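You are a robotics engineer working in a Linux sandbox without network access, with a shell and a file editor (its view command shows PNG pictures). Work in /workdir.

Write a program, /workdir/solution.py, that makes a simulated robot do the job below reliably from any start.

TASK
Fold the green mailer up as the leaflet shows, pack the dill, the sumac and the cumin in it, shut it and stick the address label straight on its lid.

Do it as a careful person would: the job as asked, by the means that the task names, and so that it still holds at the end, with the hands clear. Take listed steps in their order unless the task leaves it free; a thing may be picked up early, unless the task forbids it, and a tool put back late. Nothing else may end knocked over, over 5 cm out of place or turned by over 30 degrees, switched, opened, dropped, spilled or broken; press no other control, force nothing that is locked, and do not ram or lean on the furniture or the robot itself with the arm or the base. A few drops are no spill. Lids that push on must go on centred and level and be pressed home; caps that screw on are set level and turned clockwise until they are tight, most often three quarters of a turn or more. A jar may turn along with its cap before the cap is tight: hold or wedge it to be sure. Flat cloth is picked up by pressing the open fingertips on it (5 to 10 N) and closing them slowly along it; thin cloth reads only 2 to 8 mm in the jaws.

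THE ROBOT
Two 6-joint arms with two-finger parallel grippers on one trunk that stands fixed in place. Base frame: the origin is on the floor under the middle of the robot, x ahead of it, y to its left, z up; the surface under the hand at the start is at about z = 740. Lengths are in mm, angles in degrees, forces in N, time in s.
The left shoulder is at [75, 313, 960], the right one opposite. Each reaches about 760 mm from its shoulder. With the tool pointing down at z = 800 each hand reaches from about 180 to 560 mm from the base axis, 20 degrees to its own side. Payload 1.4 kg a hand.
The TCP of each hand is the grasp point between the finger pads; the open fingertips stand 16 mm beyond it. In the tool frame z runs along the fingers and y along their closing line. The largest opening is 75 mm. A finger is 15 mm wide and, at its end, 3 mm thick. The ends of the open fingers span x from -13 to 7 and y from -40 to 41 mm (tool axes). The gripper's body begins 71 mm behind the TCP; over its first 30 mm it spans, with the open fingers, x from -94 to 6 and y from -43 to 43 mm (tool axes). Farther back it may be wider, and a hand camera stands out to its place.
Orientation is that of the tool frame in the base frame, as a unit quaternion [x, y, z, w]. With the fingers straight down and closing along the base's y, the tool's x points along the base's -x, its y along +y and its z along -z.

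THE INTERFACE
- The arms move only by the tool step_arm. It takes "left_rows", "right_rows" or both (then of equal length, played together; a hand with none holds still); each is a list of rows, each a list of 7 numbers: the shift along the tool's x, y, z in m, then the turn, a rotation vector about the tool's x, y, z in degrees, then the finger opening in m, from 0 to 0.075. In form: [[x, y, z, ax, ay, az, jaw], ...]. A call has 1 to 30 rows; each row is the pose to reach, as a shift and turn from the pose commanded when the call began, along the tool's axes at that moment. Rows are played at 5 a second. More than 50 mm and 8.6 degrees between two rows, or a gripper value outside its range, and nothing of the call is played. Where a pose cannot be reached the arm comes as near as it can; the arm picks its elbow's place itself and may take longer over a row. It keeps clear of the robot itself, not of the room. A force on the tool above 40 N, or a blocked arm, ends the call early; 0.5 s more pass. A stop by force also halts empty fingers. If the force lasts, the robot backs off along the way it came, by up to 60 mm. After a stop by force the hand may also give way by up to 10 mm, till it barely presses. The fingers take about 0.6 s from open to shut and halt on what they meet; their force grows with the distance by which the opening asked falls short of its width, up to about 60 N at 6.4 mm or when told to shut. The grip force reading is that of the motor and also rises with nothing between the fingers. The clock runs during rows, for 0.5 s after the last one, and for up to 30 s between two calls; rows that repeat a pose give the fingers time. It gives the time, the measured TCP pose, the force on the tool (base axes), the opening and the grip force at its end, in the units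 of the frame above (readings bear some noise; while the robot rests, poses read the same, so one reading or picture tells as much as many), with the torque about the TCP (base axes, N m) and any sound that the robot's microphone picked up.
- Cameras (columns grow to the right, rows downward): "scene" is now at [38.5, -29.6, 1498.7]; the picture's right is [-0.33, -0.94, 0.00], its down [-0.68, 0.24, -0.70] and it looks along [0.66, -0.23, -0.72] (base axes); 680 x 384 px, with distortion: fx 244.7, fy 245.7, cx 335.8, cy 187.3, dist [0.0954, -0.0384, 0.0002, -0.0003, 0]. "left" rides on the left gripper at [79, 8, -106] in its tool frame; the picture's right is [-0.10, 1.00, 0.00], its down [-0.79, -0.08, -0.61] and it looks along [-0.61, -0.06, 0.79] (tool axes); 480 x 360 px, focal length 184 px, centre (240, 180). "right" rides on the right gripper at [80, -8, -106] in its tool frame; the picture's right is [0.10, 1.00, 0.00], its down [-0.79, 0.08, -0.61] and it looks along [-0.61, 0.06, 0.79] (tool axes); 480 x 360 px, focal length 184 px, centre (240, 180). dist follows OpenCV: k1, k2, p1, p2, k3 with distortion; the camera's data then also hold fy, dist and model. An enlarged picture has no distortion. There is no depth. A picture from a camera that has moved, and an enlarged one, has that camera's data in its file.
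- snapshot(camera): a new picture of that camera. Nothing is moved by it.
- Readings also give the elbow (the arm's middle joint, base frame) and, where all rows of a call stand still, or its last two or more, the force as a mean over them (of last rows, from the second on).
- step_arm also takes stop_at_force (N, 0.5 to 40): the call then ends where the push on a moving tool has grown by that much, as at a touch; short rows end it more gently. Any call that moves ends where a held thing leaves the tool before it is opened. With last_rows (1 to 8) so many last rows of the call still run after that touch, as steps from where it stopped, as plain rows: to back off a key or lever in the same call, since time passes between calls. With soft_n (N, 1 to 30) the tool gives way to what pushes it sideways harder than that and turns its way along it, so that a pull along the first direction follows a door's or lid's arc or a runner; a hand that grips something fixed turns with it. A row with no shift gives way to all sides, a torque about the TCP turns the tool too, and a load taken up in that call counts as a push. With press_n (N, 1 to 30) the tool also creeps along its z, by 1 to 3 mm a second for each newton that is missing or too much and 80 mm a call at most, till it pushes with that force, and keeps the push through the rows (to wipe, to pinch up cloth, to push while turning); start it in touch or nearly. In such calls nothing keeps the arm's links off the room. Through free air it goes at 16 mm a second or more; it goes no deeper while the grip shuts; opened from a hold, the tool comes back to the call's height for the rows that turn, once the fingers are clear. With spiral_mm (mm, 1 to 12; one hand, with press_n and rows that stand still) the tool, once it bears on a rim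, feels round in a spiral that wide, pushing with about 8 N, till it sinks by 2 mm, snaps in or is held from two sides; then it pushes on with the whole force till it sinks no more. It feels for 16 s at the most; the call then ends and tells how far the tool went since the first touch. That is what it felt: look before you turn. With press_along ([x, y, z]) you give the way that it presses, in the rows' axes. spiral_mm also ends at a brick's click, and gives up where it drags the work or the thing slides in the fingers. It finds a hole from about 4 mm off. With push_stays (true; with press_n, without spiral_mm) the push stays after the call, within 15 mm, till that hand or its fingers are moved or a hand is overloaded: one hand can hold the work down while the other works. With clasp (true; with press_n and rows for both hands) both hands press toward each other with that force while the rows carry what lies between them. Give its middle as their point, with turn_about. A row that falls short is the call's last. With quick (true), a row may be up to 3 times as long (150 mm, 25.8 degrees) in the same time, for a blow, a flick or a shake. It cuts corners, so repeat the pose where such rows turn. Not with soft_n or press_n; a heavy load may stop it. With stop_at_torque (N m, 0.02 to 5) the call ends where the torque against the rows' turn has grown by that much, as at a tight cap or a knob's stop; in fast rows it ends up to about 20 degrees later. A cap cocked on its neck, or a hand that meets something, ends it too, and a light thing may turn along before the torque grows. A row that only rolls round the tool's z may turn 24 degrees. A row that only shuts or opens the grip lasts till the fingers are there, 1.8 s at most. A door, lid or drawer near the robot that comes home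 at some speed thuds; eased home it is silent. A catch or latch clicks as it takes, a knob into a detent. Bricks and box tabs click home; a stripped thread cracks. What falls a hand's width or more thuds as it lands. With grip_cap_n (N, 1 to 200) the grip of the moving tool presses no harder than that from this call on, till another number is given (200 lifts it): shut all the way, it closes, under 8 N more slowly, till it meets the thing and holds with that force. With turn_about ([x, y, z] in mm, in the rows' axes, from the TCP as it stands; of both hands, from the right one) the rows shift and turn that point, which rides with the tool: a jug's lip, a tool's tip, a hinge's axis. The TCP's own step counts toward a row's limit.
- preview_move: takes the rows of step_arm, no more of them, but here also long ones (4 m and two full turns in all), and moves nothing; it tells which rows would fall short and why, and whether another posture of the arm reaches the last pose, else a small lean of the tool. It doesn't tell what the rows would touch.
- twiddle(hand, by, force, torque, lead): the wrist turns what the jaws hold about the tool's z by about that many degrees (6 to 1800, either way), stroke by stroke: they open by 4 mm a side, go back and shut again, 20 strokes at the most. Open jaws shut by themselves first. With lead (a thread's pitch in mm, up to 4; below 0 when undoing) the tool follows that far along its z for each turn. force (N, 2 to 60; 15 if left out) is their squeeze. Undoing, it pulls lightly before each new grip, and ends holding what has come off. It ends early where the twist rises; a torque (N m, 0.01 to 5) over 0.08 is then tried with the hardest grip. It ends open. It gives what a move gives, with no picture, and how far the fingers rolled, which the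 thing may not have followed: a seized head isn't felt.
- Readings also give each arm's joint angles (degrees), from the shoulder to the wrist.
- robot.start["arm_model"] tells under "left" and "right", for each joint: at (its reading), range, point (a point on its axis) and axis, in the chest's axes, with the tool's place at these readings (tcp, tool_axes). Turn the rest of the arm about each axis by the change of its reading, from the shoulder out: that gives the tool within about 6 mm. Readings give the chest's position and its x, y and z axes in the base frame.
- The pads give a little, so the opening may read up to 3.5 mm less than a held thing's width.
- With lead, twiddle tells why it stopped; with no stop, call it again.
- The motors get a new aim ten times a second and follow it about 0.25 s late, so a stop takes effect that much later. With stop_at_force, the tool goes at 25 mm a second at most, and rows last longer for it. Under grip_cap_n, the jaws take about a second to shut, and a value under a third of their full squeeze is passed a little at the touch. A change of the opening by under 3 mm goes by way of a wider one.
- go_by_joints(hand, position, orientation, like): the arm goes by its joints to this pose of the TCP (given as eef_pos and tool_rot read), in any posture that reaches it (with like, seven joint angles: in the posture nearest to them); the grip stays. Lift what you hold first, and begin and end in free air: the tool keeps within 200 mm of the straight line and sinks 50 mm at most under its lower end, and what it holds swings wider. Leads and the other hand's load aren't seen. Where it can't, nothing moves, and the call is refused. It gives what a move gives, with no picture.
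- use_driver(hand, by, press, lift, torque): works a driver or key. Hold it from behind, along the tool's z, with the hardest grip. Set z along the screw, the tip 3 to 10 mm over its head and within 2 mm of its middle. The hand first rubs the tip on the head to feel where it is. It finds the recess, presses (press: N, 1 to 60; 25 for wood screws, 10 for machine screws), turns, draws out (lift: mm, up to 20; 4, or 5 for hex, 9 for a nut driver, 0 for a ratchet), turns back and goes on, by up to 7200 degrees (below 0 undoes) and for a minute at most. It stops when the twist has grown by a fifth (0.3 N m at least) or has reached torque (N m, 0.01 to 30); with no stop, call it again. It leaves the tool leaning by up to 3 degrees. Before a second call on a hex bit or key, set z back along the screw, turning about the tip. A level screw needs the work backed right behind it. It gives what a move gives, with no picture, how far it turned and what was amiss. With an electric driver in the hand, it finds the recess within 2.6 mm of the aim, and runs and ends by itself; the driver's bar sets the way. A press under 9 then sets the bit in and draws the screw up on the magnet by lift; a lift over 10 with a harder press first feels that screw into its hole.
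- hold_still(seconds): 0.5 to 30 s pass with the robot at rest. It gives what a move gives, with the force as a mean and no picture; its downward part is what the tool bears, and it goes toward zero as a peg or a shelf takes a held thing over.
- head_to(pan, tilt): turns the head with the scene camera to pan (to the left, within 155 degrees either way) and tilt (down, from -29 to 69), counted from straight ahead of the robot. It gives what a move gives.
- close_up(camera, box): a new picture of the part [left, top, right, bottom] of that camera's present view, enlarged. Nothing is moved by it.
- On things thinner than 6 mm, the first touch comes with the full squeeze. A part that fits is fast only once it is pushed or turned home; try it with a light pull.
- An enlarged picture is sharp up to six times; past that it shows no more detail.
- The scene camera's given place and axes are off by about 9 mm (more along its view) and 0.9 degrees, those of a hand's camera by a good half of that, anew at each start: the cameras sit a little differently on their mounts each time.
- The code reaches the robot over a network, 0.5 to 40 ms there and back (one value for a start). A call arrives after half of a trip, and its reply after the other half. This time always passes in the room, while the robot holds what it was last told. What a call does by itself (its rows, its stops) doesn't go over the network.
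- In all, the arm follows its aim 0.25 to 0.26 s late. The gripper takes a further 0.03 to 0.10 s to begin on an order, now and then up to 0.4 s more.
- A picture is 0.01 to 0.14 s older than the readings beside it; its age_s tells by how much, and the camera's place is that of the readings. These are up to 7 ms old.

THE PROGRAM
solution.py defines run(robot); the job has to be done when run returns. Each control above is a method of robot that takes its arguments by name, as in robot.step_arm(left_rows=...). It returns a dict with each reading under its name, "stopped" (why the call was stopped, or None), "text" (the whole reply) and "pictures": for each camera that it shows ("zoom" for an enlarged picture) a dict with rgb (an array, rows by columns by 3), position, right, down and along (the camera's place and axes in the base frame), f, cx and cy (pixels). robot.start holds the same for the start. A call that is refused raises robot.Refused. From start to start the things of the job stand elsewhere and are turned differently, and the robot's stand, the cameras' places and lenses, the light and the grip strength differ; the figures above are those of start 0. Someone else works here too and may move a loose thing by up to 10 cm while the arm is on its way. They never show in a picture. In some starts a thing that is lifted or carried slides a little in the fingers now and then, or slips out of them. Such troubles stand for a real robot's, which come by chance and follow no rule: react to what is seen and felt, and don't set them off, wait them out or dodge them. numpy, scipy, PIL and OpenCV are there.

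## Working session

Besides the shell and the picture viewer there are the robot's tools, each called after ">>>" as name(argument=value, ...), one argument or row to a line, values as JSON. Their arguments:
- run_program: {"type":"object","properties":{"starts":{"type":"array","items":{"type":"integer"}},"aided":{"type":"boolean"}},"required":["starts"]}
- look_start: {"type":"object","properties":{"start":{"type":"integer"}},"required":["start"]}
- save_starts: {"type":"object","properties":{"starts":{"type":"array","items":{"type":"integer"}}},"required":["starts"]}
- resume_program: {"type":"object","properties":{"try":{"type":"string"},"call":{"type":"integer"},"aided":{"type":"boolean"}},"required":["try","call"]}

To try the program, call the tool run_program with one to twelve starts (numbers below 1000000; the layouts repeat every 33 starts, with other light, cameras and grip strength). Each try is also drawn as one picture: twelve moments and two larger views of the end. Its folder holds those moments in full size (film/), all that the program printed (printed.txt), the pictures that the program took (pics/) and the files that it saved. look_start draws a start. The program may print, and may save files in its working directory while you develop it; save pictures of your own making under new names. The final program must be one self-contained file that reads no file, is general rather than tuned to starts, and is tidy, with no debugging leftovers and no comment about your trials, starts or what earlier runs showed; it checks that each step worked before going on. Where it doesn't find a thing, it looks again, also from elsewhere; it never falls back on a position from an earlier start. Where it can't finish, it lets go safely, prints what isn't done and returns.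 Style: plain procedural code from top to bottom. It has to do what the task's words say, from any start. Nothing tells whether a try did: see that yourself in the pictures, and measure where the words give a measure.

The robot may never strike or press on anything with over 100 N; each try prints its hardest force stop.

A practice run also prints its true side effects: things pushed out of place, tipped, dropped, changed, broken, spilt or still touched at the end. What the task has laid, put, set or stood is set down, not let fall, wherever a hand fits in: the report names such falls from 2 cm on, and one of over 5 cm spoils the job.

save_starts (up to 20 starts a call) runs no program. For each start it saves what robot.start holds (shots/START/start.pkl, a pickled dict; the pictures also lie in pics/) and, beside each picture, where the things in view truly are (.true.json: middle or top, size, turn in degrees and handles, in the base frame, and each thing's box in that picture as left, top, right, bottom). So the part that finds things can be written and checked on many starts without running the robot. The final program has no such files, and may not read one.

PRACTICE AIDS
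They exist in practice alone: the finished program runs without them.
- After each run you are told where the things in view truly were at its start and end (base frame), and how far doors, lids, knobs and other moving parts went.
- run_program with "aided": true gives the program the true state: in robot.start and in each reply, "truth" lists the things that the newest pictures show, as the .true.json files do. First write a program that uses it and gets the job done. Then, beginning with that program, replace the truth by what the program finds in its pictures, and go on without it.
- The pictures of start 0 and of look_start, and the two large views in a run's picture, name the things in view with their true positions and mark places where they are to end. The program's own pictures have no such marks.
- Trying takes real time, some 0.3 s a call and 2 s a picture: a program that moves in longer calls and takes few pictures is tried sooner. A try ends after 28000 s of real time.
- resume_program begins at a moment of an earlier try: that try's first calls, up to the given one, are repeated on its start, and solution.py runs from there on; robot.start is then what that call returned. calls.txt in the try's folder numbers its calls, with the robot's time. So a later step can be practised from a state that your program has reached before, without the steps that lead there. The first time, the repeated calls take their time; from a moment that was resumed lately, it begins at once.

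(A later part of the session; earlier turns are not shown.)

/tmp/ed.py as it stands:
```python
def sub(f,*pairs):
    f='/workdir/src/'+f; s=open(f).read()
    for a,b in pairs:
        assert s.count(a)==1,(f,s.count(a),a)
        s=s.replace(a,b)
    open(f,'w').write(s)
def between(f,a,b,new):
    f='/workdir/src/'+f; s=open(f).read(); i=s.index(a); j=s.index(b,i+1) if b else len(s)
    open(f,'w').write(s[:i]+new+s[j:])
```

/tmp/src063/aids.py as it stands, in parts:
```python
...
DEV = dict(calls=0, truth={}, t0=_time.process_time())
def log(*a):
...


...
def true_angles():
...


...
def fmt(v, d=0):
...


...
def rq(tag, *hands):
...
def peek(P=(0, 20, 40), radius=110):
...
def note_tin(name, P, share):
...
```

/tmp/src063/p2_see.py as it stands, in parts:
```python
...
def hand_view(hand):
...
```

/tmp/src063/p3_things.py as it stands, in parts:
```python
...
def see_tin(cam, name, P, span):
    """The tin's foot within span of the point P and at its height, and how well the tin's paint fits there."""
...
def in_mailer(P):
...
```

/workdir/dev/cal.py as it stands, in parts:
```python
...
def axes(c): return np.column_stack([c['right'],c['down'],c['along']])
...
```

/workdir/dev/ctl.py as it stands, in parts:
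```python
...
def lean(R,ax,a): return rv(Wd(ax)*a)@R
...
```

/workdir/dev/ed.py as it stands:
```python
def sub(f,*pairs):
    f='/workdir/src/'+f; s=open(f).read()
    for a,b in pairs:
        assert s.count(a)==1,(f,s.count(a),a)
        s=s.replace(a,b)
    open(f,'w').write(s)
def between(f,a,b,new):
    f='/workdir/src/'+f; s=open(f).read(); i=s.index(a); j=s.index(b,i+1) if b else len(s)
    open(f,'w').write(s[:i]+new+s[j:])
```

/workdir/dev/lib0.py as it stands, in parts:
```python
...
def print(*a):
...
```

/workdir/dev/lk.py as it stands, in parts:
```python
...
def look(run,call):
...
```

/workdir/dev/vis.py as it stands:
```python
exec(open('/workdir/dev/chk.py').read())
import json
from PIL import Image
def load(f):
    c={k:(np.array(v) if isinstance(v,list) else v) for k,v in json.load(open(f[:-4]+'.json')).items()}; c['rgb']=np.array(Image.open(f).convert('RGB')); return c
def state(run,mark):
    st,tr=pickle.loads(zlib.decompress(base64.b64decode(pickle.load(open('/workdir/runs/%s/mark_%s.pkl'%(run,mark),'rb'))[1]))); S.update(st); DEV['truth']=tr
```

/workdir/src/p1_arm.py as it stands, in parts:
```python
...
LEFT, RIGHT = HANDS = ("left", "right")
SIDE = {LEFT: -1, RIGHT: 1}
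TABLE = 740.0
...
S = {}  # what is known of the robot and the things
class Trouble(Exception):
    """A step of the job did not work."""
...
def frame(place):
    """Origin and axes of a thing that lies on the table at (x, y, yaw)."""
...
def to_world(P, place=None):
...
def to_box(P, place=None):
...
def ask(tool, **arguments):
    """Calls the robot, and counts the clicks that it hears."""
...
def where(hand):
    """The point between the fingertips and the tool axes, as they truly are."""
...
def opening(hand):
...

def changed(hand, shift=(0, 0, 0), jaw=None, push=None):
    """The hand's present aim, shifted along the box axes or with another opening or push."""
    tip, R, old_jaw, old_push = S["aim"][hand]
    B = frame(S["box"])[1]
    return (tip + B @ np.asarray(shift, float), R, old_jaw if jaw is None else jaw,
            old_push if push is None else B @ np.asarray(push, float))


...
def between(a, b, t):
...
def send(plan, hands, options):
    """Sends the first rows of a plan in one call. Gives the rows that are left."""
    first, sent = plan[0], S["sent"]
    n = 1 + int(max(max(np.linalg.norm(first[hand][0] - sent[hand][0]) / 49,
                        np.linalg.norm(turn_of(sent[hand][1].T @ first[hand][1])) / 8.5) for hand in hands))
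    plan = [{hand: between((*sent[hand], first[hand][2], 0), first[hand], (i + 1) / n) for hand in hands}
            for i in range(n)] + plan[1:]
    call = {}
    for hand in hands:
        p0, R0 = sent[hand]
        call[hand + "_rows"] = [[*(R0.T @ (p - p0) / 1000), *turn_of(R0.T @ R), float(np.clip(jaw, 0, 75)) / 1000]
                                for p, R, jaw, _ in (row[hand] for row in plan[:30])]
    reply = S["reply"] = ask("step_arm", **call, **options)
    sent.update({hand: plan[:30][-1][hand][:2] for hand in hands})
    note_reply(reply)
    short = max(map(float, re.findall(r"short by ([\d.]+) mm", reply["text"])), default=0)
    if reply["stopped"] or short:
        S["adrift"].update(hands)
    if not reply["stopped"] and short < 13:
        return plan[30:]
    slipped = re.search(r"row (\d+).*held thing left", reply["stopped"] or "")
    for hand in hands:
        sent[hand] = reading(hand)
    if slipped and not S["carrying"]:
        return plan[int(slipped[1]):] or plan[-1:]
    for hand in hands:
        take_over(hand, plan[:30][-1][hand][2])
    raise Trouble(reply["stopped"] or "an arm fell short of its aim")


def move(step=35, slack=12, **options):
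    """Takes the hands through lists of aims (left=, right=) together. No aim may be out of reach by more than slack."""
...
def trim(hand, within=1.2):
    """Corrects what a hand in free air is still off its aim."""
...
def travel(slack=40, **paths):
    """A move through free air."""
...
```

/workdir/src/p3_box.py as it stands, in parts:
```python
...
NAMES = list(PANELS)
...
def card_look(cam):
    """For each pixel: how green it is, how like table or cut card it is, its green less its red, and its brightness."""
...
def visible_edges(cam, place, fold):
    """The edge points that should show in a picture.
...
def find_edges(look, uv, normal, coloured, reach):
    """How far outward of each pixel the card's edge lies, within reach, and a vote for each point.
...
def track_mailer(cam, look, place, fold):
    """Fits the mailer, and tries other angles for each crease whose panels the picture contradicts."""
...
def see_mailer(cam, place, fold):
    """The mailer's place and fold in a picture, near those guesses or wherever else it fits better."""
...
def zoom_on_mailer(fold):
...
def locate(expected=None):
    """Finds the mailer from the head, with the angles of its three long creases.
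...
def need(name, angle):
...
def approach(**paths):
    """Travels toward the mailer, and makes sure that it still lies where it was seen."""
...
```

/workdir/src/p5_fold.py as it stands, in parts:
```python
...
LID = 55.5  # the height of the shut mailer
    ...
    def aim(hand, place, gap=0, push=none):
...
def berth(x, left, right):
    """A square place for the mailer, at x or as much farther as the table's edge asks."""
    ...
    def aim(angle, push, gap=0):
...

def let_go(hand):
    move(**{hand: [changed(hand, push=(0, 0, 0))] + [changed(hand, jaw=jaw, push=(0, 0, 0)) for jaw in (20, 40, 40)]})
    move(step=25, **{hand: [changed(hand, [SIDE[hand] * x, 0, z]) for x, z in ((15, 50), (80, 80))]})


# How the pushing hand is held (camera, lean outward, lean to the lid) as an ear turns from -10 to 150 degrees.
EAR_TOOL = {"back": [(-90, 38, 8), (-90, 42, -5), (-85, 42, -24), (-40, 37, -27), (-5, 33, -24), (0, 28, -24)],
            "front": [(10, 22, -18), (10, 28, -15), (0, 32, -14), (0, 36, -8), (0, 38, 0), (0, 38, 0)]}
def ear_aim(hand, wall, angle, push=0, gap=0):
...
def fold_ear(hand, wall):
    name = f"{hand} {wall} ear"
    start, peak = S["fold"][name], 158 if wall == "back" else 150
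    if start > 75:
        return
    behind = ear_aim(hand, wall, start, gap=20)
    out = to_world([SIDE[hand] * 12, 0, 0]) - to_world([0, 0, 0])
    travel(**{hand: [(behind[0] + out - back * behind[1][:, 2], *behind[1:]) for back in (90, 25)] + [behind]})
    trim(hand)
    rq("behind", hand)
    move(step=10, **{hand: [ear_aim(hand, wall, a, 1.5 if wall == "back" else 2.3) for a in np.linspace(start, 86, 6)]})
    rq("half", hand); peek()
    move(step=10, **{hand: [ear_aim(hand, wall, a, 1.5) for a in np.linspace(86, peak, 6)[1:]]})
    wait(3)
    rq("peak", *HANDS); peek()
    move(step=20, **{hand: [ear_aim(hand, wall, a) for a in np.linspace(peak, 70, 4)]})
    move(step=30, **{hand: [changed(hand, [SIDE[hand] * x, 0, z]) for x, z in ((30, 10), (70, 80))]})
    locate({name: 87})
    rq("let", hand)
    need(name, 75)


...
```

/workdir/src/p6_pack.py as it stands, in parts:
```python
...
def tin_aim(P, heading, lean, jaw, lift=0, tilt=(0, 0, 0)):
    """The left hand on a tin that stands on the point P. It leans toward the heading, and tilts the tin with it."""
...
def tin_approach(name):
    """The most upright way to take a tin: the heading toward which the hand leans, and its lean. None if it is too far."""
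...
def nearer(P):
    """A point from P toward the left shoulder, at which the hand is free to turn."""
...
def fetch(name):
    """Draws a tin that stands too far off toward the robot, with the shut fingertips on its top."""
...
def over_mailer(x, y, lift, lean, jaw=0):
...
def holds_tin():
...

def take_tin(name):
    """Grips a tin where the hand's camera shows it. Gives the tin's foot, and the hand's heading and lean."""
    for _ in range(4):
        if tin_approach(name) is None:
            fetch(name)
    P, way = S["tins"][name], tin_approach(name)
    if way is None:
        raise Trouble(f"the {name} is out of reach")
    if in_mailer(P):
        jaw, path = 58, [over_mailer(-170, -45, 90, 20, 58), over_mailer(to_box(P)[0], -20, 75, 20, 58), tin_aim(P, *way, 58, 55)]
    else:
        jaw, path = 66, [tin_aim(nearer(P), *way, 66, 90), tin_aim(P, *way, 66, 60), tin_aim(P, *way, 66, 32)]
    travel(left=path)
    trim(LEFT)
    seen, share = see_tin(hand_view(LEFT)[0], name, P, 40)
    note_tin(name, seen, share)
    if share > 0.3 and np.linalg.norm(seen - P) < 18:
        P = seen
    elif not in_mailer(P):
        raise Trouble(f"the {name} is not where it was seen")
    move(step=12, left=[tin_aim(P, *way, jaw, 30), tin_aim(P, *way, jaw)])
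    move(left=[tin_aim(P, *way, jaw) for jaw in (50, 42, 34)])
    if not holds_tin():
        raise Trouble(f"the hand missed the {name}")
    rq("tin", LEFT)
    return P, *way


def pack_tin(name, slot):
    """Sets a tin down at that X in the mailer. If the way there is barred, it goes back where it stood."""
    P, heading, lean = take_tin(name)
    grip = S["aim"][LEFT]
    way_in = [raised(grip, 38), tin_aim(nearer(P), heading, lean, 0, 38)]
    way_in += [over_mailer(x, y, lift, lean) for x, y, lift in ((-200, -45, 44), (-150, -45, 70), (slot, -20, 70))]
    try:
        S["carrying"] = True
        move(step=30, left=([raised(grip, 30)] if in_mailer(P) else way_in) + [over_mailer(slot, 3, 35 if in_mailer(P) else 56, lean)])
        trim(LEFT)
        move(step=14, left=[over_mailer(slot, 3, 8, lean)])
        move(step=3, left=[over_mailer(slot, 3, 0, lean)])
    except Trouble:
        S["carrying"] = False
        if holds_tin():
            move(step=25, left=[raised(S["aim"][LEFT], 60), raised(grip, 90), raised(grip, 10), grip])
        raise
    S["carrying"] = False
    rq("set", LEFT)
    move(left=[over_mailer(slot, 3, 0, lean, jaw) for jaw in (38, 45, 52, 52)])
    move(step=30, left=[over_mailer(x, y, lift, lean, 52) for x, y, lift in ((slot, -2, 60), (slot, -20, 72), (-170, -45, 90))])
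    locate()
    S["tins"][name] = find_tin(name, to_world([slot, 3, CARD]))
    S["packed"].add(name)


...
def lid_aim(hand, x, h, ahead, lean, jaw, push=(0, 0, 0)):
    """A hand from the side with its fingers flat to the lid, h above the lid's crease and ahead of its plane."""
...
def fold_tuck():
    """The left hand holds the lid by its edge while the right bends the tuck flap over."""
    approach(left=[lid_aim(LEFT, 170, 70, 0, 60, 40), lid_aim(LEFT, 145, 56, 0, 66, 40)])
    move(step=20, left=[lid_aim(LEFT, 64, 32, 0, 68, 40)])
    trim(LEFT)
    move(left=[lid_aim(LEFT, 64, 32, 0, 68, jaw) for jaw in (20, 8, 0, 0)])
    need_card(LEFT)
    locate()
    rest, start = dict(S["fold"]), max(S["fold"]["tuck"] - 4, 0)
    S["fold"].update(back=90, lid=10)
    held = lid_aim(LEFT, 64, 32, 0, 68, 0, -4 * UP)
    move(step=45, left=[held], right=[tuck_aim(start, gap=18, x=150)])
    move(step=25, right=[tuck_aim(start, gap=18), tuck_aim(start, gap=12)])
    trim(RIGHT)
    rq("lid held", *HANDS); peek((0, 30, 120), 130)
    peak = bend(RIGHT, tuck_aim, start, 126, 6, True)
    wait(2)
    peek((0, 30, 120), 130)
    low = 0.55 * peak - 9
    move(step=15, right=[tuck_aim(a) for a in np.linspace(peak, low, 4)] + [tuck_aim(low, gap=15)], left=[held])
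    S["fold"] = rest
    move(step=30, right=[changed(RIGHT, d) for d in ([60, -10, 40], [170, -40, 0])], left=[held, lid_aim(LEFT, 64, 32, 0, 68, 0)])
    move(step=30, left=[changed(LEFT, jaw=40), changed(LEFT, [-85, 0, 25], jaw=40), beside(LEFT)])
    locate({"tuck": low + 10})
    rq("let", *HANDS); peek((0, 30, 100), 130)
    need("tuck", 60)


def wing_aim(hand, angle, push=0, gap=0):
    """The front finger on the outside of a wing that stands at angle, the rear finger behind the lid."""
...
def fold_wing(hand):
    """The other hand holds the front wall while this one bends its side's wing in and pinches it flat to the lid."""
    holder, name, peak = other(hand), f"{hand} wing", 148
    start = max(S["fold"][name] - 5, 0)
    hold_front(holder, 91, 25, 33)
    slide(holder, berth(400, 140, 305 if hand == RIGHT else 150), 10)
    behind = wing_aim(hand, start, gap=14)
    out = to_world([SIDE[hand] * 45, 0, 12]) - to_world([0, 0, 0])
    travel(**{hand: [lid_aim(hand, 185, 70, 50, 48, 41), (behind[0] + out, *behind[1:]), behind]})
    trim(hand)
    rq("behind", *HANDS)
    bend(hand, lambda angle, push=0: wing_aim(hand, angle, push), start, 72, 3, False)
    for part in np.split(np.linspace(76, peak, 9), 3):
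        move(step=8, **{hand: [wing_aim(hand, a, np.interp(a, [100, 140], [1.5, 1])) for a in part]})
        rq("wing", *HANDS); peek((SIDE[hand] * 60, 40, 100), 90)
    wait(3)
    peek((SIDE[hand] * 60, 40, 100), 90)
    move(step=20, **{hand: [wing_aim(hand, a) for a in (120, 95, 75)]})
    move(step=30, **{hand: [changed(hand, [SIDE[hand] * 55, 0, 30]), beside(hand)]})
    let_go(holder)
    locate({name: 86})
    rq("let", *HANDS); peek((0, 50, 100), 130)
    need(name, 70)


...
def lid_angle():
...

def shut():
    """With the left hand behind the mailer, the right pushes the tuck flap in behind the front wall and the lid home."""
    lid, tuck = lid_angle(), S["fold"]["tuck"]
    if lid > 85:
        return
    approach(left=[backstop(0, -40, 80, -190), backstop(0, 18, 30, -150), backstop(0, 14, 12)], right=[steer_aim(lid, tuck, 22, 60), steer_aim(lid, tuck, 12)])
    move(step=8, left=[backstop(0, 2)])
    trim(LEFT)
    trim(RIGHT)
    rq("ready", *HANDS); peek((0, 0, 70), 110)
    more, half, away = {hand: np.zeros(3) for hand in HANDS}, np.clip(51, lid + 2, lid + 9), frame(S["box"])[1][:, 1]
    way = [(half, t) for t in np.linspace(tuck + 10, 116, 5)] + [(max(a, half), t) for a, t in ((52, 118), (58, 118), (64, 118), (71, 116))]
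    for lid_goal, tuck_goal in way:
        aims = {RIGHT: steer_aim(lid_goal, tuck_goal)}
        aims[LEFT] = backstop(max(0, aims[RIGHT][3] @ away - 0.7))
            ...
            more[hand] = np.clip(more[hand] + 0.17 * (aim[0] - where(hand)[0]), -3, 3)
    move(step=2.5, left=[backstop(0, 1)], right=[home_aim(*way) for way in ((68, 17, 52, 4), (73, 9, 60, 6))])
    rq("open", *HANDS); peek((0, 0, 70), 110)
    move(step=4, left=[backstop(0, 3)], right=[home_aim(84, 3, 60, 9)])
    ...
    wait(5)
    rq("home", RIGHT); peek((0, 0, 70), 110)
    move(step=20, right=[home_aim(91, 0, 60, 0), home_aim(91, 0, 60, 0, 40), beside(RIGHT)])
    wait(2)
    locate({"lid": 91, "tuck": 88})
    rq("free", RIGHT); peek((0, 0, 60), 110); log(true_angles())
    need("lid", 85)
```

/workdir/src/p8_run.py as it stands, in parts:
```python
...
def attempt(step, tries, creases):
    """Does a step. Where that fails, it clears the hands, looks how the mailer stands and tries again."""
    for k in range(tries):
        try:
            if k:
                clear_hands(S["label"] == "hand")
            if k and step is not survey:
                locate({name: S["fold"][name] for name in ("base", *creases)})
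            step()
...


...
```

```bash
cd /workdir; grep -A3 "TROUBLE #183" runs/064_start73/log.txt | cut -c1-300; grep -h "frame" runs/064_start73/log.txt; sed -n 178,186p runs/064_start73/calls.txt | cut -c1-150; python3 dev/pic.py 064 73 2 1 182 184; python3 - <<'EOF'
exec(open('/workdir/dev/vis.py').read())
state('064_start73','left_ears'); print(S['box'],S['feeder'],S['board'],berth(380,212,280))
t=DEV['truth']; print({k:(v['centre'],v['size'],v['yaw']) for k,v in t.items() if 'feeder' in k or 'board' in k})
EOF
```

```text
TROUBLE #183 right_ears stopped in row 19 (right hand): the force on the tool passed its limit at 47 N (the readings are from after the stop); the commanded pose is now the measured one
      low=4 box[375 28 -91]
#200 t317 hold L[-62 -52 25] e[-3 -1 -1] F[2 1 1] op2.6 g57
      box[382 31 -89]
frame [410.3  -6.7 -94.6] true [402.  -9. -94.] head [  5.    4.3 -14.6  -0.6  -0.    0. ] edge 276.0 0.0
178 280.9 s step_arm
179 283.1 s step_arm
180 283.1 s close_up
181 286.4 s step_arm
182 286.4 s close_up
183 291.1 s step_arm
184 291.1 s close_up
185 294.3 s step_arm
186 298.1 s step_arm
['214_zoom.png', '217_zoom.png']
[381.5 -10.4 -96.6] [ 466.9 -257.3 -124.4   75. ] [ 441.   349.  -132.1] [380.   26.5 -90. ]
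{'white parcel board': ([431.0, 349.0, 744.0], [120.0, 260.0, 8.0], 138.0), 'label feeder': ([499.0, -289.0, 777.0], [120.0, 118.0, 75.0], -124.0)}
```

View /tmp/a.png

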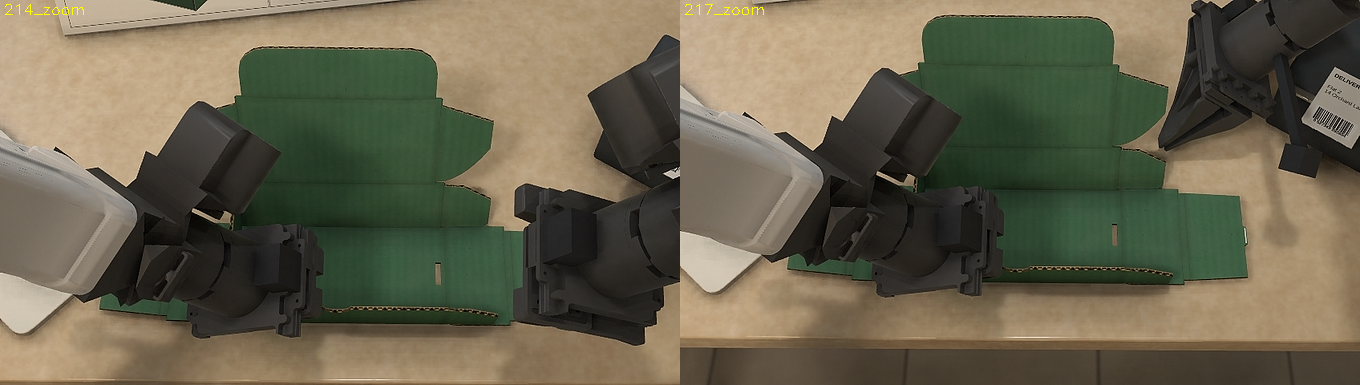

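```bash
cd /workdir; python3 dev/build.py all; cat > /tmp/t1.py <<'EOF'
__name__='x'; exec(open('/workdir/dev/lk.py').read())
import time
state('064_start70','right_ears'); before=dict(S['fold']); print({k:round(v) for k,v in before.items() if abs(v)>3})
for call in (241,246):
    cam,L=look('064_start70',call)
    print(L['box'],{k:round(v) for k,v in L['fold'].items() if abs(v)>3},L['free'])
    def show(f,t): print(' ',f[0],f[1],fmt(f[2]),{k:round(v) for k,v in f[3].items() if k in L['free']},'%.1fs'%(time.time()-t))
    t=time.time(); show(see_mailer(cam,L['box'],L['fold']),t)
    t=time.time(); show(see_mailer(cam,L['box'],before),t)
    rng=np.random.default_rng(0); lk=card_look(cam)
    for i in range(6):
        t=time.time(); f={n:a+rng.normal(0,9)*(S['play'][n]>2 and n!='base') for n,a in L['fold'].items()}
        show(track_mailer(cam,lk,L['box']+rng.normal(0,1,3)*[12,8,3],f),t)
EOF
python3 /tmp/t1.py
```

```text
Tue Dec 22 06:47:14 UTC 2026
{'front': 79, 'back': 70, 'lid': 4, 'left front ear': 89, 'left back ear': 91, 'right front ear': 87, 'right back ear': 93}
[386.7  22.5 -84.2] {'front': 90, 'back': 86, 'left front ear': 89, 'left back ear': 91, 'right front ear': 87, 'right back ear': 93} ['front', 'back', 'lid', 'base', 'left outer', 'left top', 'left inner']
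  124 61 [421 -47 -84] {'base': 0, 'front': 63, 'back': 96, 'lid': -16, 'left outer': -7, 'left top': 20, 'left inner': 0} 8.0s
  251 5 [406 -50 -84] {'base': 0, 'front': 79, 'back': 76, 'lid': 4, 'left outer': 20, 'left top': 0, 'left inner': 0} 7.2s
  -78 144 [398 27 -86] {'base': 0, 'front': 79, 'back': 106, 'lid': 5, 'left outer': 89, 'left top': -6, 'left inner': -11} 3.8s
  -66 140 [399 6 -85] {'base': 0, 'front': 79, 'back': 28, 'lid': 93, 'left outer': 69, 'left top': -1, 'left inner': 1} 8.6s
  -58 136 [400 6 -86] {'base': 0, 'front': 79, 'back': 106, 'lid': 9, 'left outer': 53, 'left top': 17, 'left inner': 13} 6.8s
  -10 117 [400 6 -86] {'base': 0, 'front': 79, 'back': 100, 'lid': 19, 'left outer': 21, 'left top': 85, 'left inner': 84} 4.8s
  -60 137 [400 6 -86] {'base': 0, 'front': 79, 'back': 102, 'lid': 7, 'left outer': 65, 'left top': -6, 'left inner': 16} 5.4s
  -56 135 [398 6 -85] {'base': 2, 'front': 77, 'back': 38, 'lid': 85, 'left outer': 49, 'left top': 32, 'left inner': 4} 7.0s
[424.1 -45.7 -83.5] {'front': 90, 'back': 86, 'left front ear': 89, 'left back ear': 91, 'right front ear': 87, 'right back ear': 93} ['front', 'back', 'lid', 'base', 'left outer', 'left top', 'left inner']
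  119 65 [421 -47 -84] {'base': 0, 'front': 63, 'back': 96, 'lid': -16, 'left outer': -5, 'left top': -1, 'left inner': 27} 7.5s
  231 13 [405 -48 -84] {'base': 0, 'front': 80, 'back': 77, 'lid': 3, 'left outer': 22, 'left top': 0, 'left inner': 1} 7.9s
  102 72 [421 -47 -84] {'base': 0, 'front': 63, 'back': 96, 'lid': -16, 'left outer': 2, 'left top': -12, 'left inner': 8} 1.8s
  69 92 [421 -47 -84] {'base': 0, 'front': 63, 'back': 84, 'lid': 1, 'left outer': -10, 'left top': 19, 'left inner': 6} 2.9s
  62 95 [421 -47 -84] {'base': 0, 'front': 63, 'back': 82, 'lid': 5, 'left outer': -6, 'left top': 15, 'left inner': 12} 2.4s
  94 77 [421 -47 -84] {'base': 0, 'front': 63, 'back': 96, 'lid': -16, 'left outer': 11, 'left top': 0, 'left inner': -26} 3.7s
  113 63 [420 -47 -84] {'base': 2, 'front': 61, 'back': 96, 'lid': -15, 'left outer': -3, 'left top': 3, 'left inner': 22} 3.2s
  110 68 [421 -47 -84] {'base': 0, 'front': 63, 'back': 96, 'lid': -17, 'left outer': -1, 'left top': 0, 'left inner': 16} 3.7s
```

```bash
cd /workdir; W=170 python3 dev/st.py 064 pack 79 | grep -v UNREACH | cut -c1-200; W=170 python3 dev/st.py 064 pack 79 | grep UNREACH | head -8;  W=170 python3 dev/st.py 064 left_ears 79 | head -8; cat src/p3_things.py | sed -n 1,70p
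```

```text
## start79 pack from 306
dill [566 439 748] 0.86 e[1 -4 0] | sumac [636 391 748] 0.67 e[0 -5 0] | cumin [706 344 748] 0.75 e[0 -4 0] | dill [575 444 748] 0.84 e[10 1 0]
#317 tin L[-430 145 14] e[0 2 1] F[3 -8 2] r[2 0 0] op41.1 g52
#321 set L[52 8 12] e[4 4 1] F[0 -1 2] op41.0 g52 | dill [434 -29 743] 0.68 e[1 0 0] | sumac [649 397 748] 0.73 e[12 0 0]
#333 tin L[-385 222 15] e[-1 3 2] F[-1 8 5] r[2 1 0] op40.6 g53
#338 set L[4 8 14] e[3 4 3] F[1 0 2] op40.6 g52 | sumac [434 25 743] 0.63 e[1 -1 0] | cumin [723 351 748] 0.71 e[16 3 0]
TROUBLE #347 pack the cumin is not where it was seen | box[425 16 -90] | dill [433 -29 743] 0.68 e[1 0 0] | sumac [434 25 743] 0.63 e[1 -1 0] | cumin [706 344 748] 0.76 e
TROUBLE #361 pack a pose is out of the left arm's reach | dill [433 -29 743] 0.68 e[1 0 0] | sumac [434 25 743] 0.63 e[1 -1 0] | cumin [706 344 748] 0.76 e[-1 -4 0] | cum
TROUBLE #373 pack a pose is out of the left arm's reach | dill [433 -29 743] 0.69 e[1 0 0] | sumac [434 25 743] 0.63 e[1 -1 0] | cumin [706 344 748] 0.76 e[-1 -4 0] | cum
TROUBLE #386 pack a pose is out of the left arm's reach | dill [433 -29 743] 0.69 e[1 0 0] | sumac [434 25 743] 0.63 e[1 -1 0] | cumin [706 344 748] 0.76 e[-1 -4 0] | cum
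TROUBLE #400 pack a pose is out of the left arm's reach | dill [433 -29 743] 0.69 e[1 0 0] | sumac [434 25 743] 0.63 e[1 -1 0] | cumin [706 344 748] 0.76 e[-1 -4 0] | cum
TROUBLE #414 pack a pose is out of the left arm's reach | dill [433 -29 743] 0.69 e[1 0 0] | sumac [434 25 743] 0.63 e[1 -1 0] | cumin [706 344 748] 0.76 e[-1 -4 0] | cum
TROUBLE #426 pack a pose is out of the left arm's reach | dill [433 -29 743] 0.68 e[1 0 0] | sumac [434 25 743] 0.63 e[1 -1 0] | cumin [706 344 748] 0.76 e[-1 -4 0] | cum
#440 tin L[-339 296 16] e[-2 5 2] F[1 -7 1] op40.8 g53 
#445 set L[-46 3 15] e[0 -1 1] F[0 0 2] op40.8 g53 | cumin [431 72 743] 0.86 e[1 -2 0]
UNREACH left [-337.7 293.3 44.7] [-6.4 86.9 15 46.3 88.5 0.3] 43.7
UNREACH left [-338.8 291.1 44.7] [-6.6 86 15 45.1 88.4 0.2] 26.3
UNREACH left [-335.9 291.8 44.7] [-6.1 86.7 15 45.8 88.7 0.5] 37.5
UNREACH left [-336.7 294.2 44.7] [-6.3 87.3 15 46.2 88.6 0.4] 45.3
UNREACH left [-335.7 290.3 44.7] [-6.1 85.8 15 45.6 88.7 0.5] 28.8
UNREACH left [-335.8 292.1 44.7] [-6.1 86.3 15 45.6 88.7 0.5] 32.6
## start79 left_ears from 137
look#139 174/3 back:79/46
#142 hold R[59 -53 25] e[-1 2 -1] F[0 0 10] | fw=79 bw=78 box[428 10 -93]
UNREACH left [-186.9 81.7 80] [-2.4 82.2 15 86 50.5 -6.3] 40.0
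TROUBLE #142 left_ears a pose is out of the left arm's reach
#158 hold R[62 -52 25] e[3 -1 -1] F[-2 0 10] | bw=75 box[429 6 -96]
#162 behind L[-118 76 9] e[0 0 0] F[0 7 -2] | box[426 17 -90]
#163 half L[-97 20 25] e[1 -4 1] F[0 3 -3] | lbe=89 off[-2 -2 2] 


# ---------------------------------------------------------------- finding the tins

TINS = ("dill", "sumac", "cumin")
TIN = 22.0  # a tin's height
BOARD = 8.0  # the thickness of the board that the tins stand on


def paint(name, rgb):
    """From 0 to 1, how like that tin's paint each pixel is: dill is blue, sumac red and cumin yellow."""
    r, g, b = np.moveaxis(rgb, -1, 0)
    tint = {"dill": (b - g) / (b + g + 20) + 0.22, "sumac": (r - g) / (r + g + 20),
            "cumin": (np.minimum(g, 2 * g - 0.7 * r) - b) / (g + b + 20) * (r > g)}[name]
    return np.clip((tint - 0.22) / 0.12, 0, 1)


def see_tin(cam, name, P, span):
    """The tin's foot within span of the point P and at its height, and how well the tin's paint fits there."""
    x, y = np.meshgrid(*[np.arange(-span - 55, span + 56.0)] * 2, indexing="ij")
    points = P + np.stack([x, y, np.full_like(x, TIN)], -1)
    top = paint(name, sample(cam["rgb"].astype(np.float32), project(cam, points)))
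    ray, grid = cam["position"] - P, np.moveaxis(np.mgrid[-55:56, -55:56], 0, 2)
    radius = np.array([np.linalg.norm(grid - ray[:2] * depth / ray[2], axis=2) for depth in np.linspace(0, TIN, 9)])
    label = radius[0] < 14
    painted, around = (radius.min(0) < 20.5) & (radius[0] > 15.5), (radius.min(0) > 22) & (radius.min(0) < 28)
    weights = painted / painted.sum() - 0.5 * label / label.sum() - 0.6 * around / around.sum()
    _, share, _, (column, row) = cv2.minMaxLoc(cv2.matchTemplate(top, weights.astype(np.float32), cv2.TM_CCORR))
    return points[row + 55, column + 55] - TIN * UP, share


def in_mailer(P):
    return (np.abs(to_box(P)[:2]) < [85, 45]).all()


def floor_at(P):
    """The height of what a tin at P stands on."""
    on_board = "board" not in S or (np.abs(to_box(P, S["board"])[:2]) < [135, 65]).all()
    return TABLE + (CARD if in_mailer(P) else BOARD * on_board)


def find_tin(name, near=None):
    """The tin's foot, seen from the head: near a point, or else anywhere on the table, with the left hand moved aside."""
    for look in range(near is None, 4):
        if look > 1:
            travel(left=[raised(S["aim"][LEFT], 40), (parked if look == 2 else aside)(LEFT)])
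        if look:
            near = see_tin(scene_view(), name, np.array([540, 330 if look == 1 else 100, TABLE + BOARD]), 330 if look == 1 else 520)[0]
        zoom = scene_zoom(near, 70)
        P = see_tin(zoom, name, near, 50)[0]
        P, share = see_tin(zoom, name, np.r_[P[:2], floor_at(P)], 12)
        note_tin(name, P, share)
        if share > 0.3:
            return P
    raise Trouble(f"the {name} was not found")


def find_board():
    """Finds the tins, and the board by the two of them that stand most as they were set out on it."""
    S["tins"] = {name: find_tin(name) for name in TINS}
    dill, sumac, cumin = S["tins"].values()
    _, middle, along = min(((abs(np.linalg.norm(along) - 170), middle, along) for middle, along in (
        ((dill + cumin) / 2, cumin - dill), (sumac, 2 * (cumin - sumac)), (sumac, 2 * (sumac - dill)))), key=lambda way: way[0])
    S["board"] = np.r_[middle[:2], np.degrees(np.arctan2(along[1], along[0]))]


# ---------------------------------------------------------------- finding the label

FEEDER = 75.0  # the label's height over the table
LABEL = np.array([(25, 35, 0), (-25, 35, 0), (-25, -35, 0), (25, -35, 0)], float)
```

```bash
cd /workdir; cp -r src /tmp/src064; python3 - <<'EOF'
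exec(open('dev/ed.py').read())
sub('p5_fold.py',
('''[(-90, 38, 8), (-90, 42, -5), (-85, 42, -24), (-40, 37, -27), (-5, 33, -24), (0, 28, -24)]''','''[(-90, 42, -1), (-92, 41, -24), (-95, 41, -31), (-92, 45, -37), (-35, 26, -36), (25, 30, -23)]'''),
('''    behind = ear_aim(hand, wall, start, gap=20)
    out = to_world([SIDE[hand] * 12, 0, 0]) - to_world([0, 0, 0])
    travel(**{hand: [(behind[0] + out - back * behind[1][:, 2], *behind[1:]) for back in (90, 25)] + [behind]})
''','''    ways = (55, 22, 95), (7, 30, 40), (0, 20, 0)
    travel(**{hand: [shifted_aim(ear_aim(hand, wall, start, gap=gap), [SIDE[hand] * x, 0, z]) for x, gap, z in ways]})
'''),
('''    behind = wing_aim''','''    behind = wing_aim''') if 0 else ('def let_go(hand):','def let_go(hand):'))
sub('p1_arm.py',
('''def changed(hand, shift=(0, 0, 0), jaw=None, push=None):
    """The hand's present aim, shifted along the box axes or with another opening or push."""
    tip, R, old_jaw, old_push = S["aim"][hand]
    B = frame(S["box"])[1]
    return (tip + B @ np.asarray(shift, float), R, old_jaw if jaw is None else jaw,
            old_push if push is None else B @ np.asarray(push, float))
''','''def shifted_aim(aim, shift):
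    """An aim shifted along the box axes."""
    return (aim[0] + frame(S["box"])[1] @ np.asarray(shift, float), *aim[1:])


def changed(hand, shift=(0, 0, 0), jaw=None, push=None):
    """The hand's present aim, shifted or with another opening or push."""
    tip, R, old_jaw, old_push = shifted_aim(S["aim"][hand], shift)
    return tip, R, old_jaw if jaw is None else jaw, old_push if push is None else frame(S["box"])[1] @ np.asarray(push, float)
'''),
('''    reply = S["reply"] = ask("step_arm", **call, **options)
''','''    holding = [hand for hand in HANDS if S["aim"][hand][2] == 0 and opening(hand) > 1.2]
    reply = S["reply"] = ask("step_arm", **call, **options)
'''),
('''    if slipped and not S["carrying"]:''','''    if slipped and not S["carrying"] and all(opening(hand) > 1.2 for hand in holding):'''))
sub('p8_run.py',
('''    for k in range(tries):
        try:
            if k:''','''    before = {name: S["fold"][name] for name in ("base", "front", "back", "lid", *creases)}
    for k in range(tries):
        try:
            if k:'''),
('''locate({name: S["fold"][name] for name in ("base", *creases)})''','locate(before)'))
sub('p6_pack.py',
('''    behind = wing_aim(hand, start, gap=14)
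    out = to_world([SIDE[hand] * 45, 0, 12]) - to_world([0, 0, 0])
    travel(**{hand: [lid_aim(hand, 185, 70, 50, 48, 41), (behind[0] + out, *behind[1:]), behind]})
''','''    behind = wing_aim(hand, start, gap=14)
    travel(**{hand: [lid_aim(hand, 185, 70, 50, 48, 41), shifted_aim(behind, [SIDE[hand] * 45, 0, 12]), behind]})
'''),
('''    approach(left=[lid_aim(LEFT, 170, 70, 0, 60, 40), lid_aim(LEFT, 145, 56, 0, 66, 40)])
    move(step=20, left=[lid_aim(LEFT, 64, 32, 0, 68, 40)])
    trim(LEFT)
    move(left=[lid_aim(LEFT, 64, 32, 0, 68, jaw) for jaw in (20, 8, 0, 0)])
''','''    approach(left=[lid_aim(LEFT, 170, 70, 19, 60, 75), lid_aim(LEFT, 145, 56, 19, 66, 75)])
    move(step=20, left=[lid_aim(LEFT, 64, 32, 19, 68, 75)])
    move(step=6, left=[lid_aim(LEFT, 64, 32, 0, 68, 34)])
    trim(LEFT)
    move(left=[lid_aim(LEFT, 64, 32, 0, 68, jaw) for jaw in (20, 8, 0, 0)])
'''),
('''    rq("home", RIGHT); peek((0, 0, 70), 110)
''','''    rq("home", RIGHT); peek((0, 0, 70), 110)
    if where(RIGHT)[0][2] > TABLE + LID + 9:
        raise Trouble("the lid did not go all the way down")
'''),
('''    locate({"lid": 91, "tuck": 88})
    rq("free", RIGHT); peek((0, 0, 60), 110); log(true_angles())
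    need("lid", 85)
''','''    S["fold"].update(back=91, lid=91, tuck=88)
    locate()
    rq("free", RIGHT); peek((0, 0, 60), 110); log(true_angles())
    if not front_rim_shows():
        raise Trouble("the tuck flap is not behind the front wall")
    need("lid", 75)
'''),
('''    lid, tuck = lid_angle(), S["fold"]["tuck"]
    if lid > 85:
        return
''','''    lid, tuck = lid_angle(), S["fold"]["tuck"]
    if lid > 85 and front_rim_shows():
        return
    lid = min(lid, 60)
'''),
('''def shut():''','''def front_rim_shows():
    """Whether the head sees the front wall's top edge, which a tuck flap outside that wall would hide."""
    cam = zoom_on_mailer(S["fold"])
    owner, P, uv, normal, coloured = visible_edges(cam, S["box"], S["fold"])
    rim = (owner == NAMES.index("front")) & (P[:, 2] > TABLE + 45) & (np.abs(to_box(P)[:, 0]) < 75)
    votes = find_edges(card_look(cam), uv, normal, coloured, 5)[1][rim]
    log("rim", (votes > 0).sum(), (votes < 0).sum(), len(votes))
    return (votes > 0).sum() > max(3, (votes < 0).sum())


def shut():'''))
between('p6_pack.py','def take_tin(name):','def pack_tin(','''def sight_tin(name, way):
    """Brings the open left hand over a tin, and finds the tin anew with that hand's camera."""
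    P = S["tins"][name]
    if in_mailer(P):
        travel(left=[over_mailer(-170, -45, 90, 20, 58), over_mailer(to_box(P)[0], -20, 75, 20, 58), tin_aim(P, *way, 58, 55)])
    else:
        travel(left=[tin_aim(nearer(P), *way, 66, 90), tin_aim(P, *way, 66, 60), tin_aim(P, *way, 66, 32)])
    trim(LEFT)
    seen, share = see_tin(hand_view(LEFT)[0], name, P, 40)
    note_tin(name, seen, share)
    if share > 0.3 and np.linalg.norm(seen - P) < (15 if in_mailer(P) else 28):
        S["tins"][name] = seen
    elif not in_mailer(P):
        raise Trouble(f"the {name} is not where it was seen")


def take_tin(name):
    """Grips a tin, after drawing it nearer if need be. Gives the tin's foot, and the hand's heading and lean."""
    for _ in range(5):
        if tin_approach(name):
            sight_tin(name, tin_approach(name))
        P, way, jaw = S["tins"][name], tin_approach(name), S["aim"][LEFT][2]
        if way:
            move(step=12, left=[tin_aim(P, *way, jaw, 30), tin_aim(P, *way, jaw)])
            move(left=[tin_aim(P, *way, jaw) for jaw in (50, 42, 34)])
            if not holds_tin():
                raise Trouble(f"the hand missed the {name}")
            rq("tin", LEFT)
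            return P, *way
        fetch(name)
    raise Trouble(f"the {name} is out of reach")


''')
EOF
python3 dev/build.py all; cat src/p7_label.py; cat dev/mock2.py | head -80
```

```text
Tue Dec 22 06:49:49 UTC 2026


# ---------------------------------------------------------------- the label

SPOT = np.array([19.0, 2.0])  # where the leaflet shows the label's middle
FREE = 61.0  # so much of the label stands out of the pinch


def feeder_aim(place, camera, lean, jaw, y=0, z=0, back=0):
    """The right hand at the label's free end, with its pads aimed at the feeder's lip."""
    Q = grip_axes(camera, 0, -lean)
    return pose(np.array([0, y - 14, place[3] + z]) - (8 + back) * Q[:, 2], Q, jaw, place=place)


def label_approach(place):
    """The camera's side and the flattest lean with which the right hand gets at the label's free end."""
    for camera, lean in [(0, 60), (0, 55), (0, 50), (180, 60), (180, 55), (180, 50), (0, 45), (180, 45), (0, 40), (180, 40)]:
        ways = [feeder_aim(place, camera, lean, 30, *way) for way in ((0, 0, 0), (0, 0, 35), (0, 60, 25), (10, 60, 0))]
        if all(q is not None and q[2] < 168 for q in (reach(RIGHT, aim) for aim in ways)):
            return camera, lean
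    raise Trouble("the label is out of reach")


def turn_mailer():
    """Turns the mailer toward the right hand, for when that has to take the label with its wrist turned over."""
    Q = own_axes(RIGHT, 0, 30, -20)
    for _ in range(4):
        short = -70 - S["box"][2]
        if short < 5:
            return
        start, end = (fingertip([70, y - 54, 22], Q) for y in (-12, 120 * sin(short)))
        travel(right=[raised(start, 80), start])
        move(step=8, right=[end, end])
        travel(right=[changed(RIGHT, d) for d in ([0, -15, 0], [0, -15, 70], [110, -15, 80])])
        locate()
        log("turned", S["box"])
    raise Trouble("the mailer would not turn")


def take_label():
    """Pinches the label's free end and peels it off the feeder."""
    travel(left=[parked(LEFT)], right=[parked(RIGHT)])
    place = find_label()
    camera, lean = label_approach(place)
    if camera:
        turn_mailer()
    wide = 14 + 42 * cos(lean)
    log("label", place, camera, lean)

    def aim(*way):
        return feeder_aim(place, camera, lean, *way)

    swing(RIGHT, aim(wide, 0, 60, 25))
    for back, reaches in ((35, (24, 14, 8, 4, 2)), (18, (10, 5, 3))):
        move(step=15, right=[aim(wide, 0, 0, back)] * 2)
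        cam = hand_view(RIGHT)[0]
        place, agree = fit_rim(cam, paper(cam, to_world(place[3] * UP, place), 3), label_rim, place, [8, 8, 4, 8], reaches)
        log("seen", place, agree)
    if agree < 0.4:
        raise Trouble("the label is not where it was seen")
    move(step=6, right=[aim(wide, 0, 0, 14), aim(wide)])
    trim(RIGHT)
    move(right=[aim(jaw) for jaw in (20, 12, 6, 0, 0, 0)])
    rq("pinched", RIGHT); lpeek(place)
    S["label"], S["camera side"] = "hand", camera
    move(step=5, right=[aim(0, 6, 14), aim(0, 15, 40), aim(0, 10, 60)])
    rq("peeled", RIGHT); lpeek(place)


def laying_aim(grip, slope, gap=0, jaw=0, out=0):
    """The right hand holding the label so that its far end is on its spot and it rises at that slope."""
    camera, lean, (x, y, yaw) = grip
    Q = turn(0, 0, yaw)
    return pose([SPOT[0] + x, SPOT[1] + 35 + y, LID + gap] + Q @ [0, -FREE * cos(slope) - out, FREE * sin(slope)], Q @ grip_axes(camera, 0, -lean), jaw)


def presser(x, y, gap=0, push=0):
    return fingertip([x, y, LID + gap], own_axes(LEFT, 0, 42, 0), -push * UP)


def label_in_hand(camera):
    """Shows the label to the head. Gives by how much its far end and its heading are off, as (x, y, yaw)."""
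    views = [(yaw, lean) for yaw in ((35, 55) if camera else (60, 48, 36)) for lean in (62, 52)]
    aims = [(laying_aim((camera, lean, (10, -15, yaw)), 90 - lean, 35), lean) for yaw, lean in views]
    for aim, lean in [view for view in aims if reach(RIGHT, view[0]) is not None][:3]:
        swing(RIGHT, aim)
        tip, R = where(RIGHT)
        axes = R @ grip_axes(camera, 0, -lean).T @ turn(lean - 90, 0, 0)

        def rim(x):
            (P, N), Q = rectangle(50, 70), axes @ turn(x[3], 0, 0) @ turn(0, 0, x[2])
            return tip + (P + [x[0], x[1] + FREE - 35, 0]) @ Q.T, N @ Q.T

        middle = tip + axes @ [0, FREE - 35, 0]
        zoom = scene_zoom(middle, 70)
        x, agree = fit_rim(zoom, paper(zoom, middle, 3), rim, [0, 0, 0, -3], [6, 6, 8, 3], (24, 12, 5, 3))
        log("in hand", x, agree); log_label()
        if agree > 0.35:
            return np.array([x[0] - FREE * sin(x[2]), x[1], x[2]])
    return None


def laying_lean(camera):
    """The flattest lean with which the right hand can lay the label."""
    for lean in range(60, 29, -5):
        aims = [laying_aim((camera, lean, np.zeros(3)), 7, gap, 7, out) for gap, out in ((0, 28), (70, 0))]
        if all(reach(RIGHT, aim) is not None for aim in aims):
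            return lean
    raise Trouble("the lid is out of reach")


def lay_label():
    """Lays the label on the lid from its far end on. The left hand holds it there while the right lets go."""
    camera, (x, y) = S["camera side"], SPOT
    error = label_in_hand(camera)
    if error is None:
        if see_label(S["feeder"], 16)[1] > 0.5:
            S["label"] = "feeder"
            raise Trouble("the label stayed on its feeder")
        print("The label does not show in the hand; it is laid as it was gripped.")
        error = np.zeros(3)
    locate()
    lean = laying_lean(camera)
    grip, slope = (camera, lean, -error), 90 - lean
    log("grip", grip)
    swing(RIGHT, laying_aim(grip, slope, 35))
    move(step=8, right=[laying_aim(grip, slope, 10)])
    trim(RIGHT)
    lpeek()
    S["label"] = "lid"
    move(step=4, right=[laying_aim(grip, a) for a in np.linspace(slope, 7, 3)])
    rq("laid", RIGHT); lpeek()
    travel(left=[presser(x - 90, 20, 50), presser(x, y + 18, 14)])
    move(step=5, left=[presser(x, y + 18), presser(x, y + 18, 0, 6)])
    rq("pinned", *HANDS); lpeek()
    move(right=[laying_aim(grip, 7, 3, 7)] * 3)
    move(step=4, right=[laying_aim(grip, 7, 3, 7, 25)])
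    rq("drawn", *HANDS); lpeek()
    move(step=15, left=[presser(x, y + 18), presser(x - 50, y + 18, 30)])
    travel(right=[pose([side, -50, LID + z], grip_axes(camera, 0, -slant), 7) for side, z, slant in ((22, 35, lean - 12), (100, 65, 22))])


def put_label_on():
    if S["label"] == "feeder":
        take_label()
    if S["label"] == "hand":
        lay_label()


def press_label():
    """Presses the label down all over, and checks that it lies straight on the shut lid."""
    x, y = SPOT
    swing(RIGHT, parked(RIGHT))
    locate()
    travel(left=[presser(x - 40, y, 30), presser(x, y + 31, 10)])
    trim(LEFT)
    for dx, way in ((0, 1), (-17, -1), (17, 1)):
        dabs = [(dy, gap, push) for dy in np.linspace(31, -31, 10) * way for gap, push in ((7, 0), (0, 0), (0, 6), (0, 6), (0, 0), (7, 0))]
        move(step=8, left=[presser(x + dx, y + dy, gap, push) for dy, gap, push in dabs])
        rq("rubbed", *HANDS)
    travel(left=[presser(-60, 0, 50), parked(LEFT)])
    locate()
    need("lid", 70)
    place, agree = see_label([*to_world([x, y, 0])[:2], S["box"][2], LID], 24)
    log("final", to_box(to_world([0, 0, 0], place)), place[2] - S["box"][2], agree); log_label(); log(true_angles())
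    if agree < 0.5 or abs(place[2] - S["box"][2]) > 6:
        raise Trouble("the label does not lie straight on the lid")
"""dry run of the dev build on a kinematic stand-in: mock2.py start [start ...]"""
import sys
src=open('/workdir/dev/mock.py').read().split("if __name__")[0]; exec(src)
LAY=pickle.load(open('/workdir/dev/layouts.pkl','rb'))
class M2(Mock):
    def go_by_joints(s,hand,position,orientation,like=None): s.c[hand]=(np.array(position),Rot.from_quat(orientation).as_matrix()); return s.reply()
os.makedirs('/tmp/mock',exist_ok=True); os.chdir('/tmp/mock')
for st in map(int,sys.argv[1:]):
    os.system('rm -f *'); ns={}; exec(open('/workdir/solution.py').read(),ns); m=M2(st); del m.start['truth']; m.r.pop('truth'); Z=ns['S']
    if os.path.exists('/workdir/dev/mockx.py'): exec(open('/workdir/dev/mockx.py').read())
    print('START',st); ns['run'](m); print('calls',m.n,'clock',round(m.r['clock']),flush=True)
    os.system('grep -A12 -E "Traceback|File " log.txt | tail -12; grep -E "UNREACH" log.txt | head -8')
```

```bash
cd /workdir; python3 - <<'EOF'
exec(open('dev/ed.py').read())
sub('p6_pack.py',
('''    lid, tuck = lid_angle(), S["fold"]["tuck"]
    if lid > 85 and front_rim_shows():
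        return
    lid = min(lid, 60)
''','''    if lid_angle() > 85 and front_rim_shows():
        return
    lid, tuck = min(lid_angle(), 60), S["fold"]["tuck"]
'''))
EOF
python3 dev/build.py all; cat dev/mockx.py
```

```text
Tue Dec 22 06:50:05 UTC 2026
def nop(*a,**k): pass
for k in('calibration_shot','rq','peek','lpeek','trim','see','angs','scene_zoom','log_label','need_card','paper','note_tin','fingertips','note_trouble'): ns[k]=nop
T0=LAY[st]['T']; FAIL=set(os.environ.get('FAIL','').split(','))
def find_tins(): return {n:np.array(T0[n]['centre'])-[0,0,11] for n in ns['TINS']}
def find_label(): T=T0['address label']; return np.array([*T['centre'][:2],T['yaw'],75],float)
def flat():
    Z['box']=LAY[st]['place'].astype(float); Z['wide']=m.start['pictures']['scene']; Z['head']=np.zeros(6); return Z['wide']
ns.update(find_flat_blank=flat,fit_camera=lambda *a:(np.zeros(6),),find_table_edge=lambda *a:(np.array([LAY[st]['edge'][0]+float(os.environ.get('EDGE',0)),0.]),),note_colours=nop,note_frame=nop,find_label=find_label,
  find_tin=lambda n,near=None:find_tins()[n] if near is None else near,hand_view=lambda h:(None,None),fit_rim=lambda c,i,r,x,*a:(np.array(x,float),1),see_tin=lambda c,n,P,s:(P,1),
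  holds_tin=lambda:True,fit_arm=lambda *a:np.ones(9),calibration_shot=lambda h,s:s.append(0),see_label=lambda p,r:(np.array(p),1),true_angles=dict)
def locate(expected=None):
    import sys
    if sys._getframe(1).f_code.co_name=='turn_mailer': Z['box']=Z['box']+[15,0,-70-Z['box'][2]]
    Z['fold'].update(expected or {})
ns['locate']=locate
_need=ns['need']
def need(n,a):
    if CUR[0] in FAIL:
        FAIL.discard(CUR[0]); Z['fold'][n]=a-8
    _need(n,a)
ns['need']=need
def pinch(*a,f=ns['pinch_side'],n=[0]):
    f(*a); n[0]+=1
    if 'pinch' not in FAIL or n[0]%5==0: Z['clicks']+=1
ns['pinch_side']=pinch
_travel=ns['travel']; _step=m.step_arm; SHORT={v:k for k,v in ns['LONG'].items()}
def travel(slack=40,**p):
    m.free=list(p); _travel(slack,**p); m.free=None
m.free=None; ns['travel']=travel
def card(h,p,R,j):
    B=ns['frame'](Z['box'])[1]
    D=[d for d in dists({SHORT[k]:v for k,v in Z['fold'].items() if k!='base'},{h[0].upper():(ns['to_box'](p+16*R[:,2]),B.T@R,j)},3) if d[2]!='table']
    return D[0] if D else None
m.card=card

import geo as _g
_HPTS={k:np.vstack([a+np.linspace(0,1,4)[:,None]*(b-a) for _,F in _g.FACES['L'+k] for a,b in zip(F,np.roll(F,1,0))]) for k in _g.HP}
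def obst(h,p,R,j,q):
    lb=find_label(); out=[]
    pts=[(k,p+R[:,1]*j/2*({'p':1,'m':-1}[k[-1]] if k[:3] in('tip','fin') else 0)+V@R.T,0) for k,V in _HPTS.items()]
    pts+=[(n,a+np.linspace(0,1,8)[:,None]*(b-a),min(r,45)) for n,a,b,r in caps(m.m[h],q)[1:5]]
    for k,P,r in pts:
        if h=='right':
            d=np.abs(ns['to_box'](P,lb)-[0,47,37])-[60,61,38]
            if 'label' in CUR[0] and k[:3]=='tip': continue
            out.append(((np.linalg.norm(np.maximum(d,0),axis=1)+np.minimum(d.max(1),0)).min()-r,k,'feeder'))
        elif CUR[0] in _names[:_names.index('pack')]:
            for n,c in find_tins().items():
                d=np.c_[np.linalg.norm(P[:,:2]-c[:2],axis=1)-21,P[:,2]-770]
                out.append(((np.linalg.norm(np.maximum(d,0),axis=1)+np.minimum(d.max(1),0)).min()-r,k,n))
    return min(out) if out else (99,)
m.obst=obst
CUR=['survey']; _names=[f[0].__name__ for f in ns['STEPS']]
def mark(name):
    if len(sys.argv)==2: print('  --',name,m.n,round(m.r['clock']))
    CUR[0]=m.cur=(_names+[''])[_names.index(name)+1]
    if name=='shut': Z['fold'].update({'left wing':90,'right wing':90})
ns['mark']=mark; m.cur=''
```

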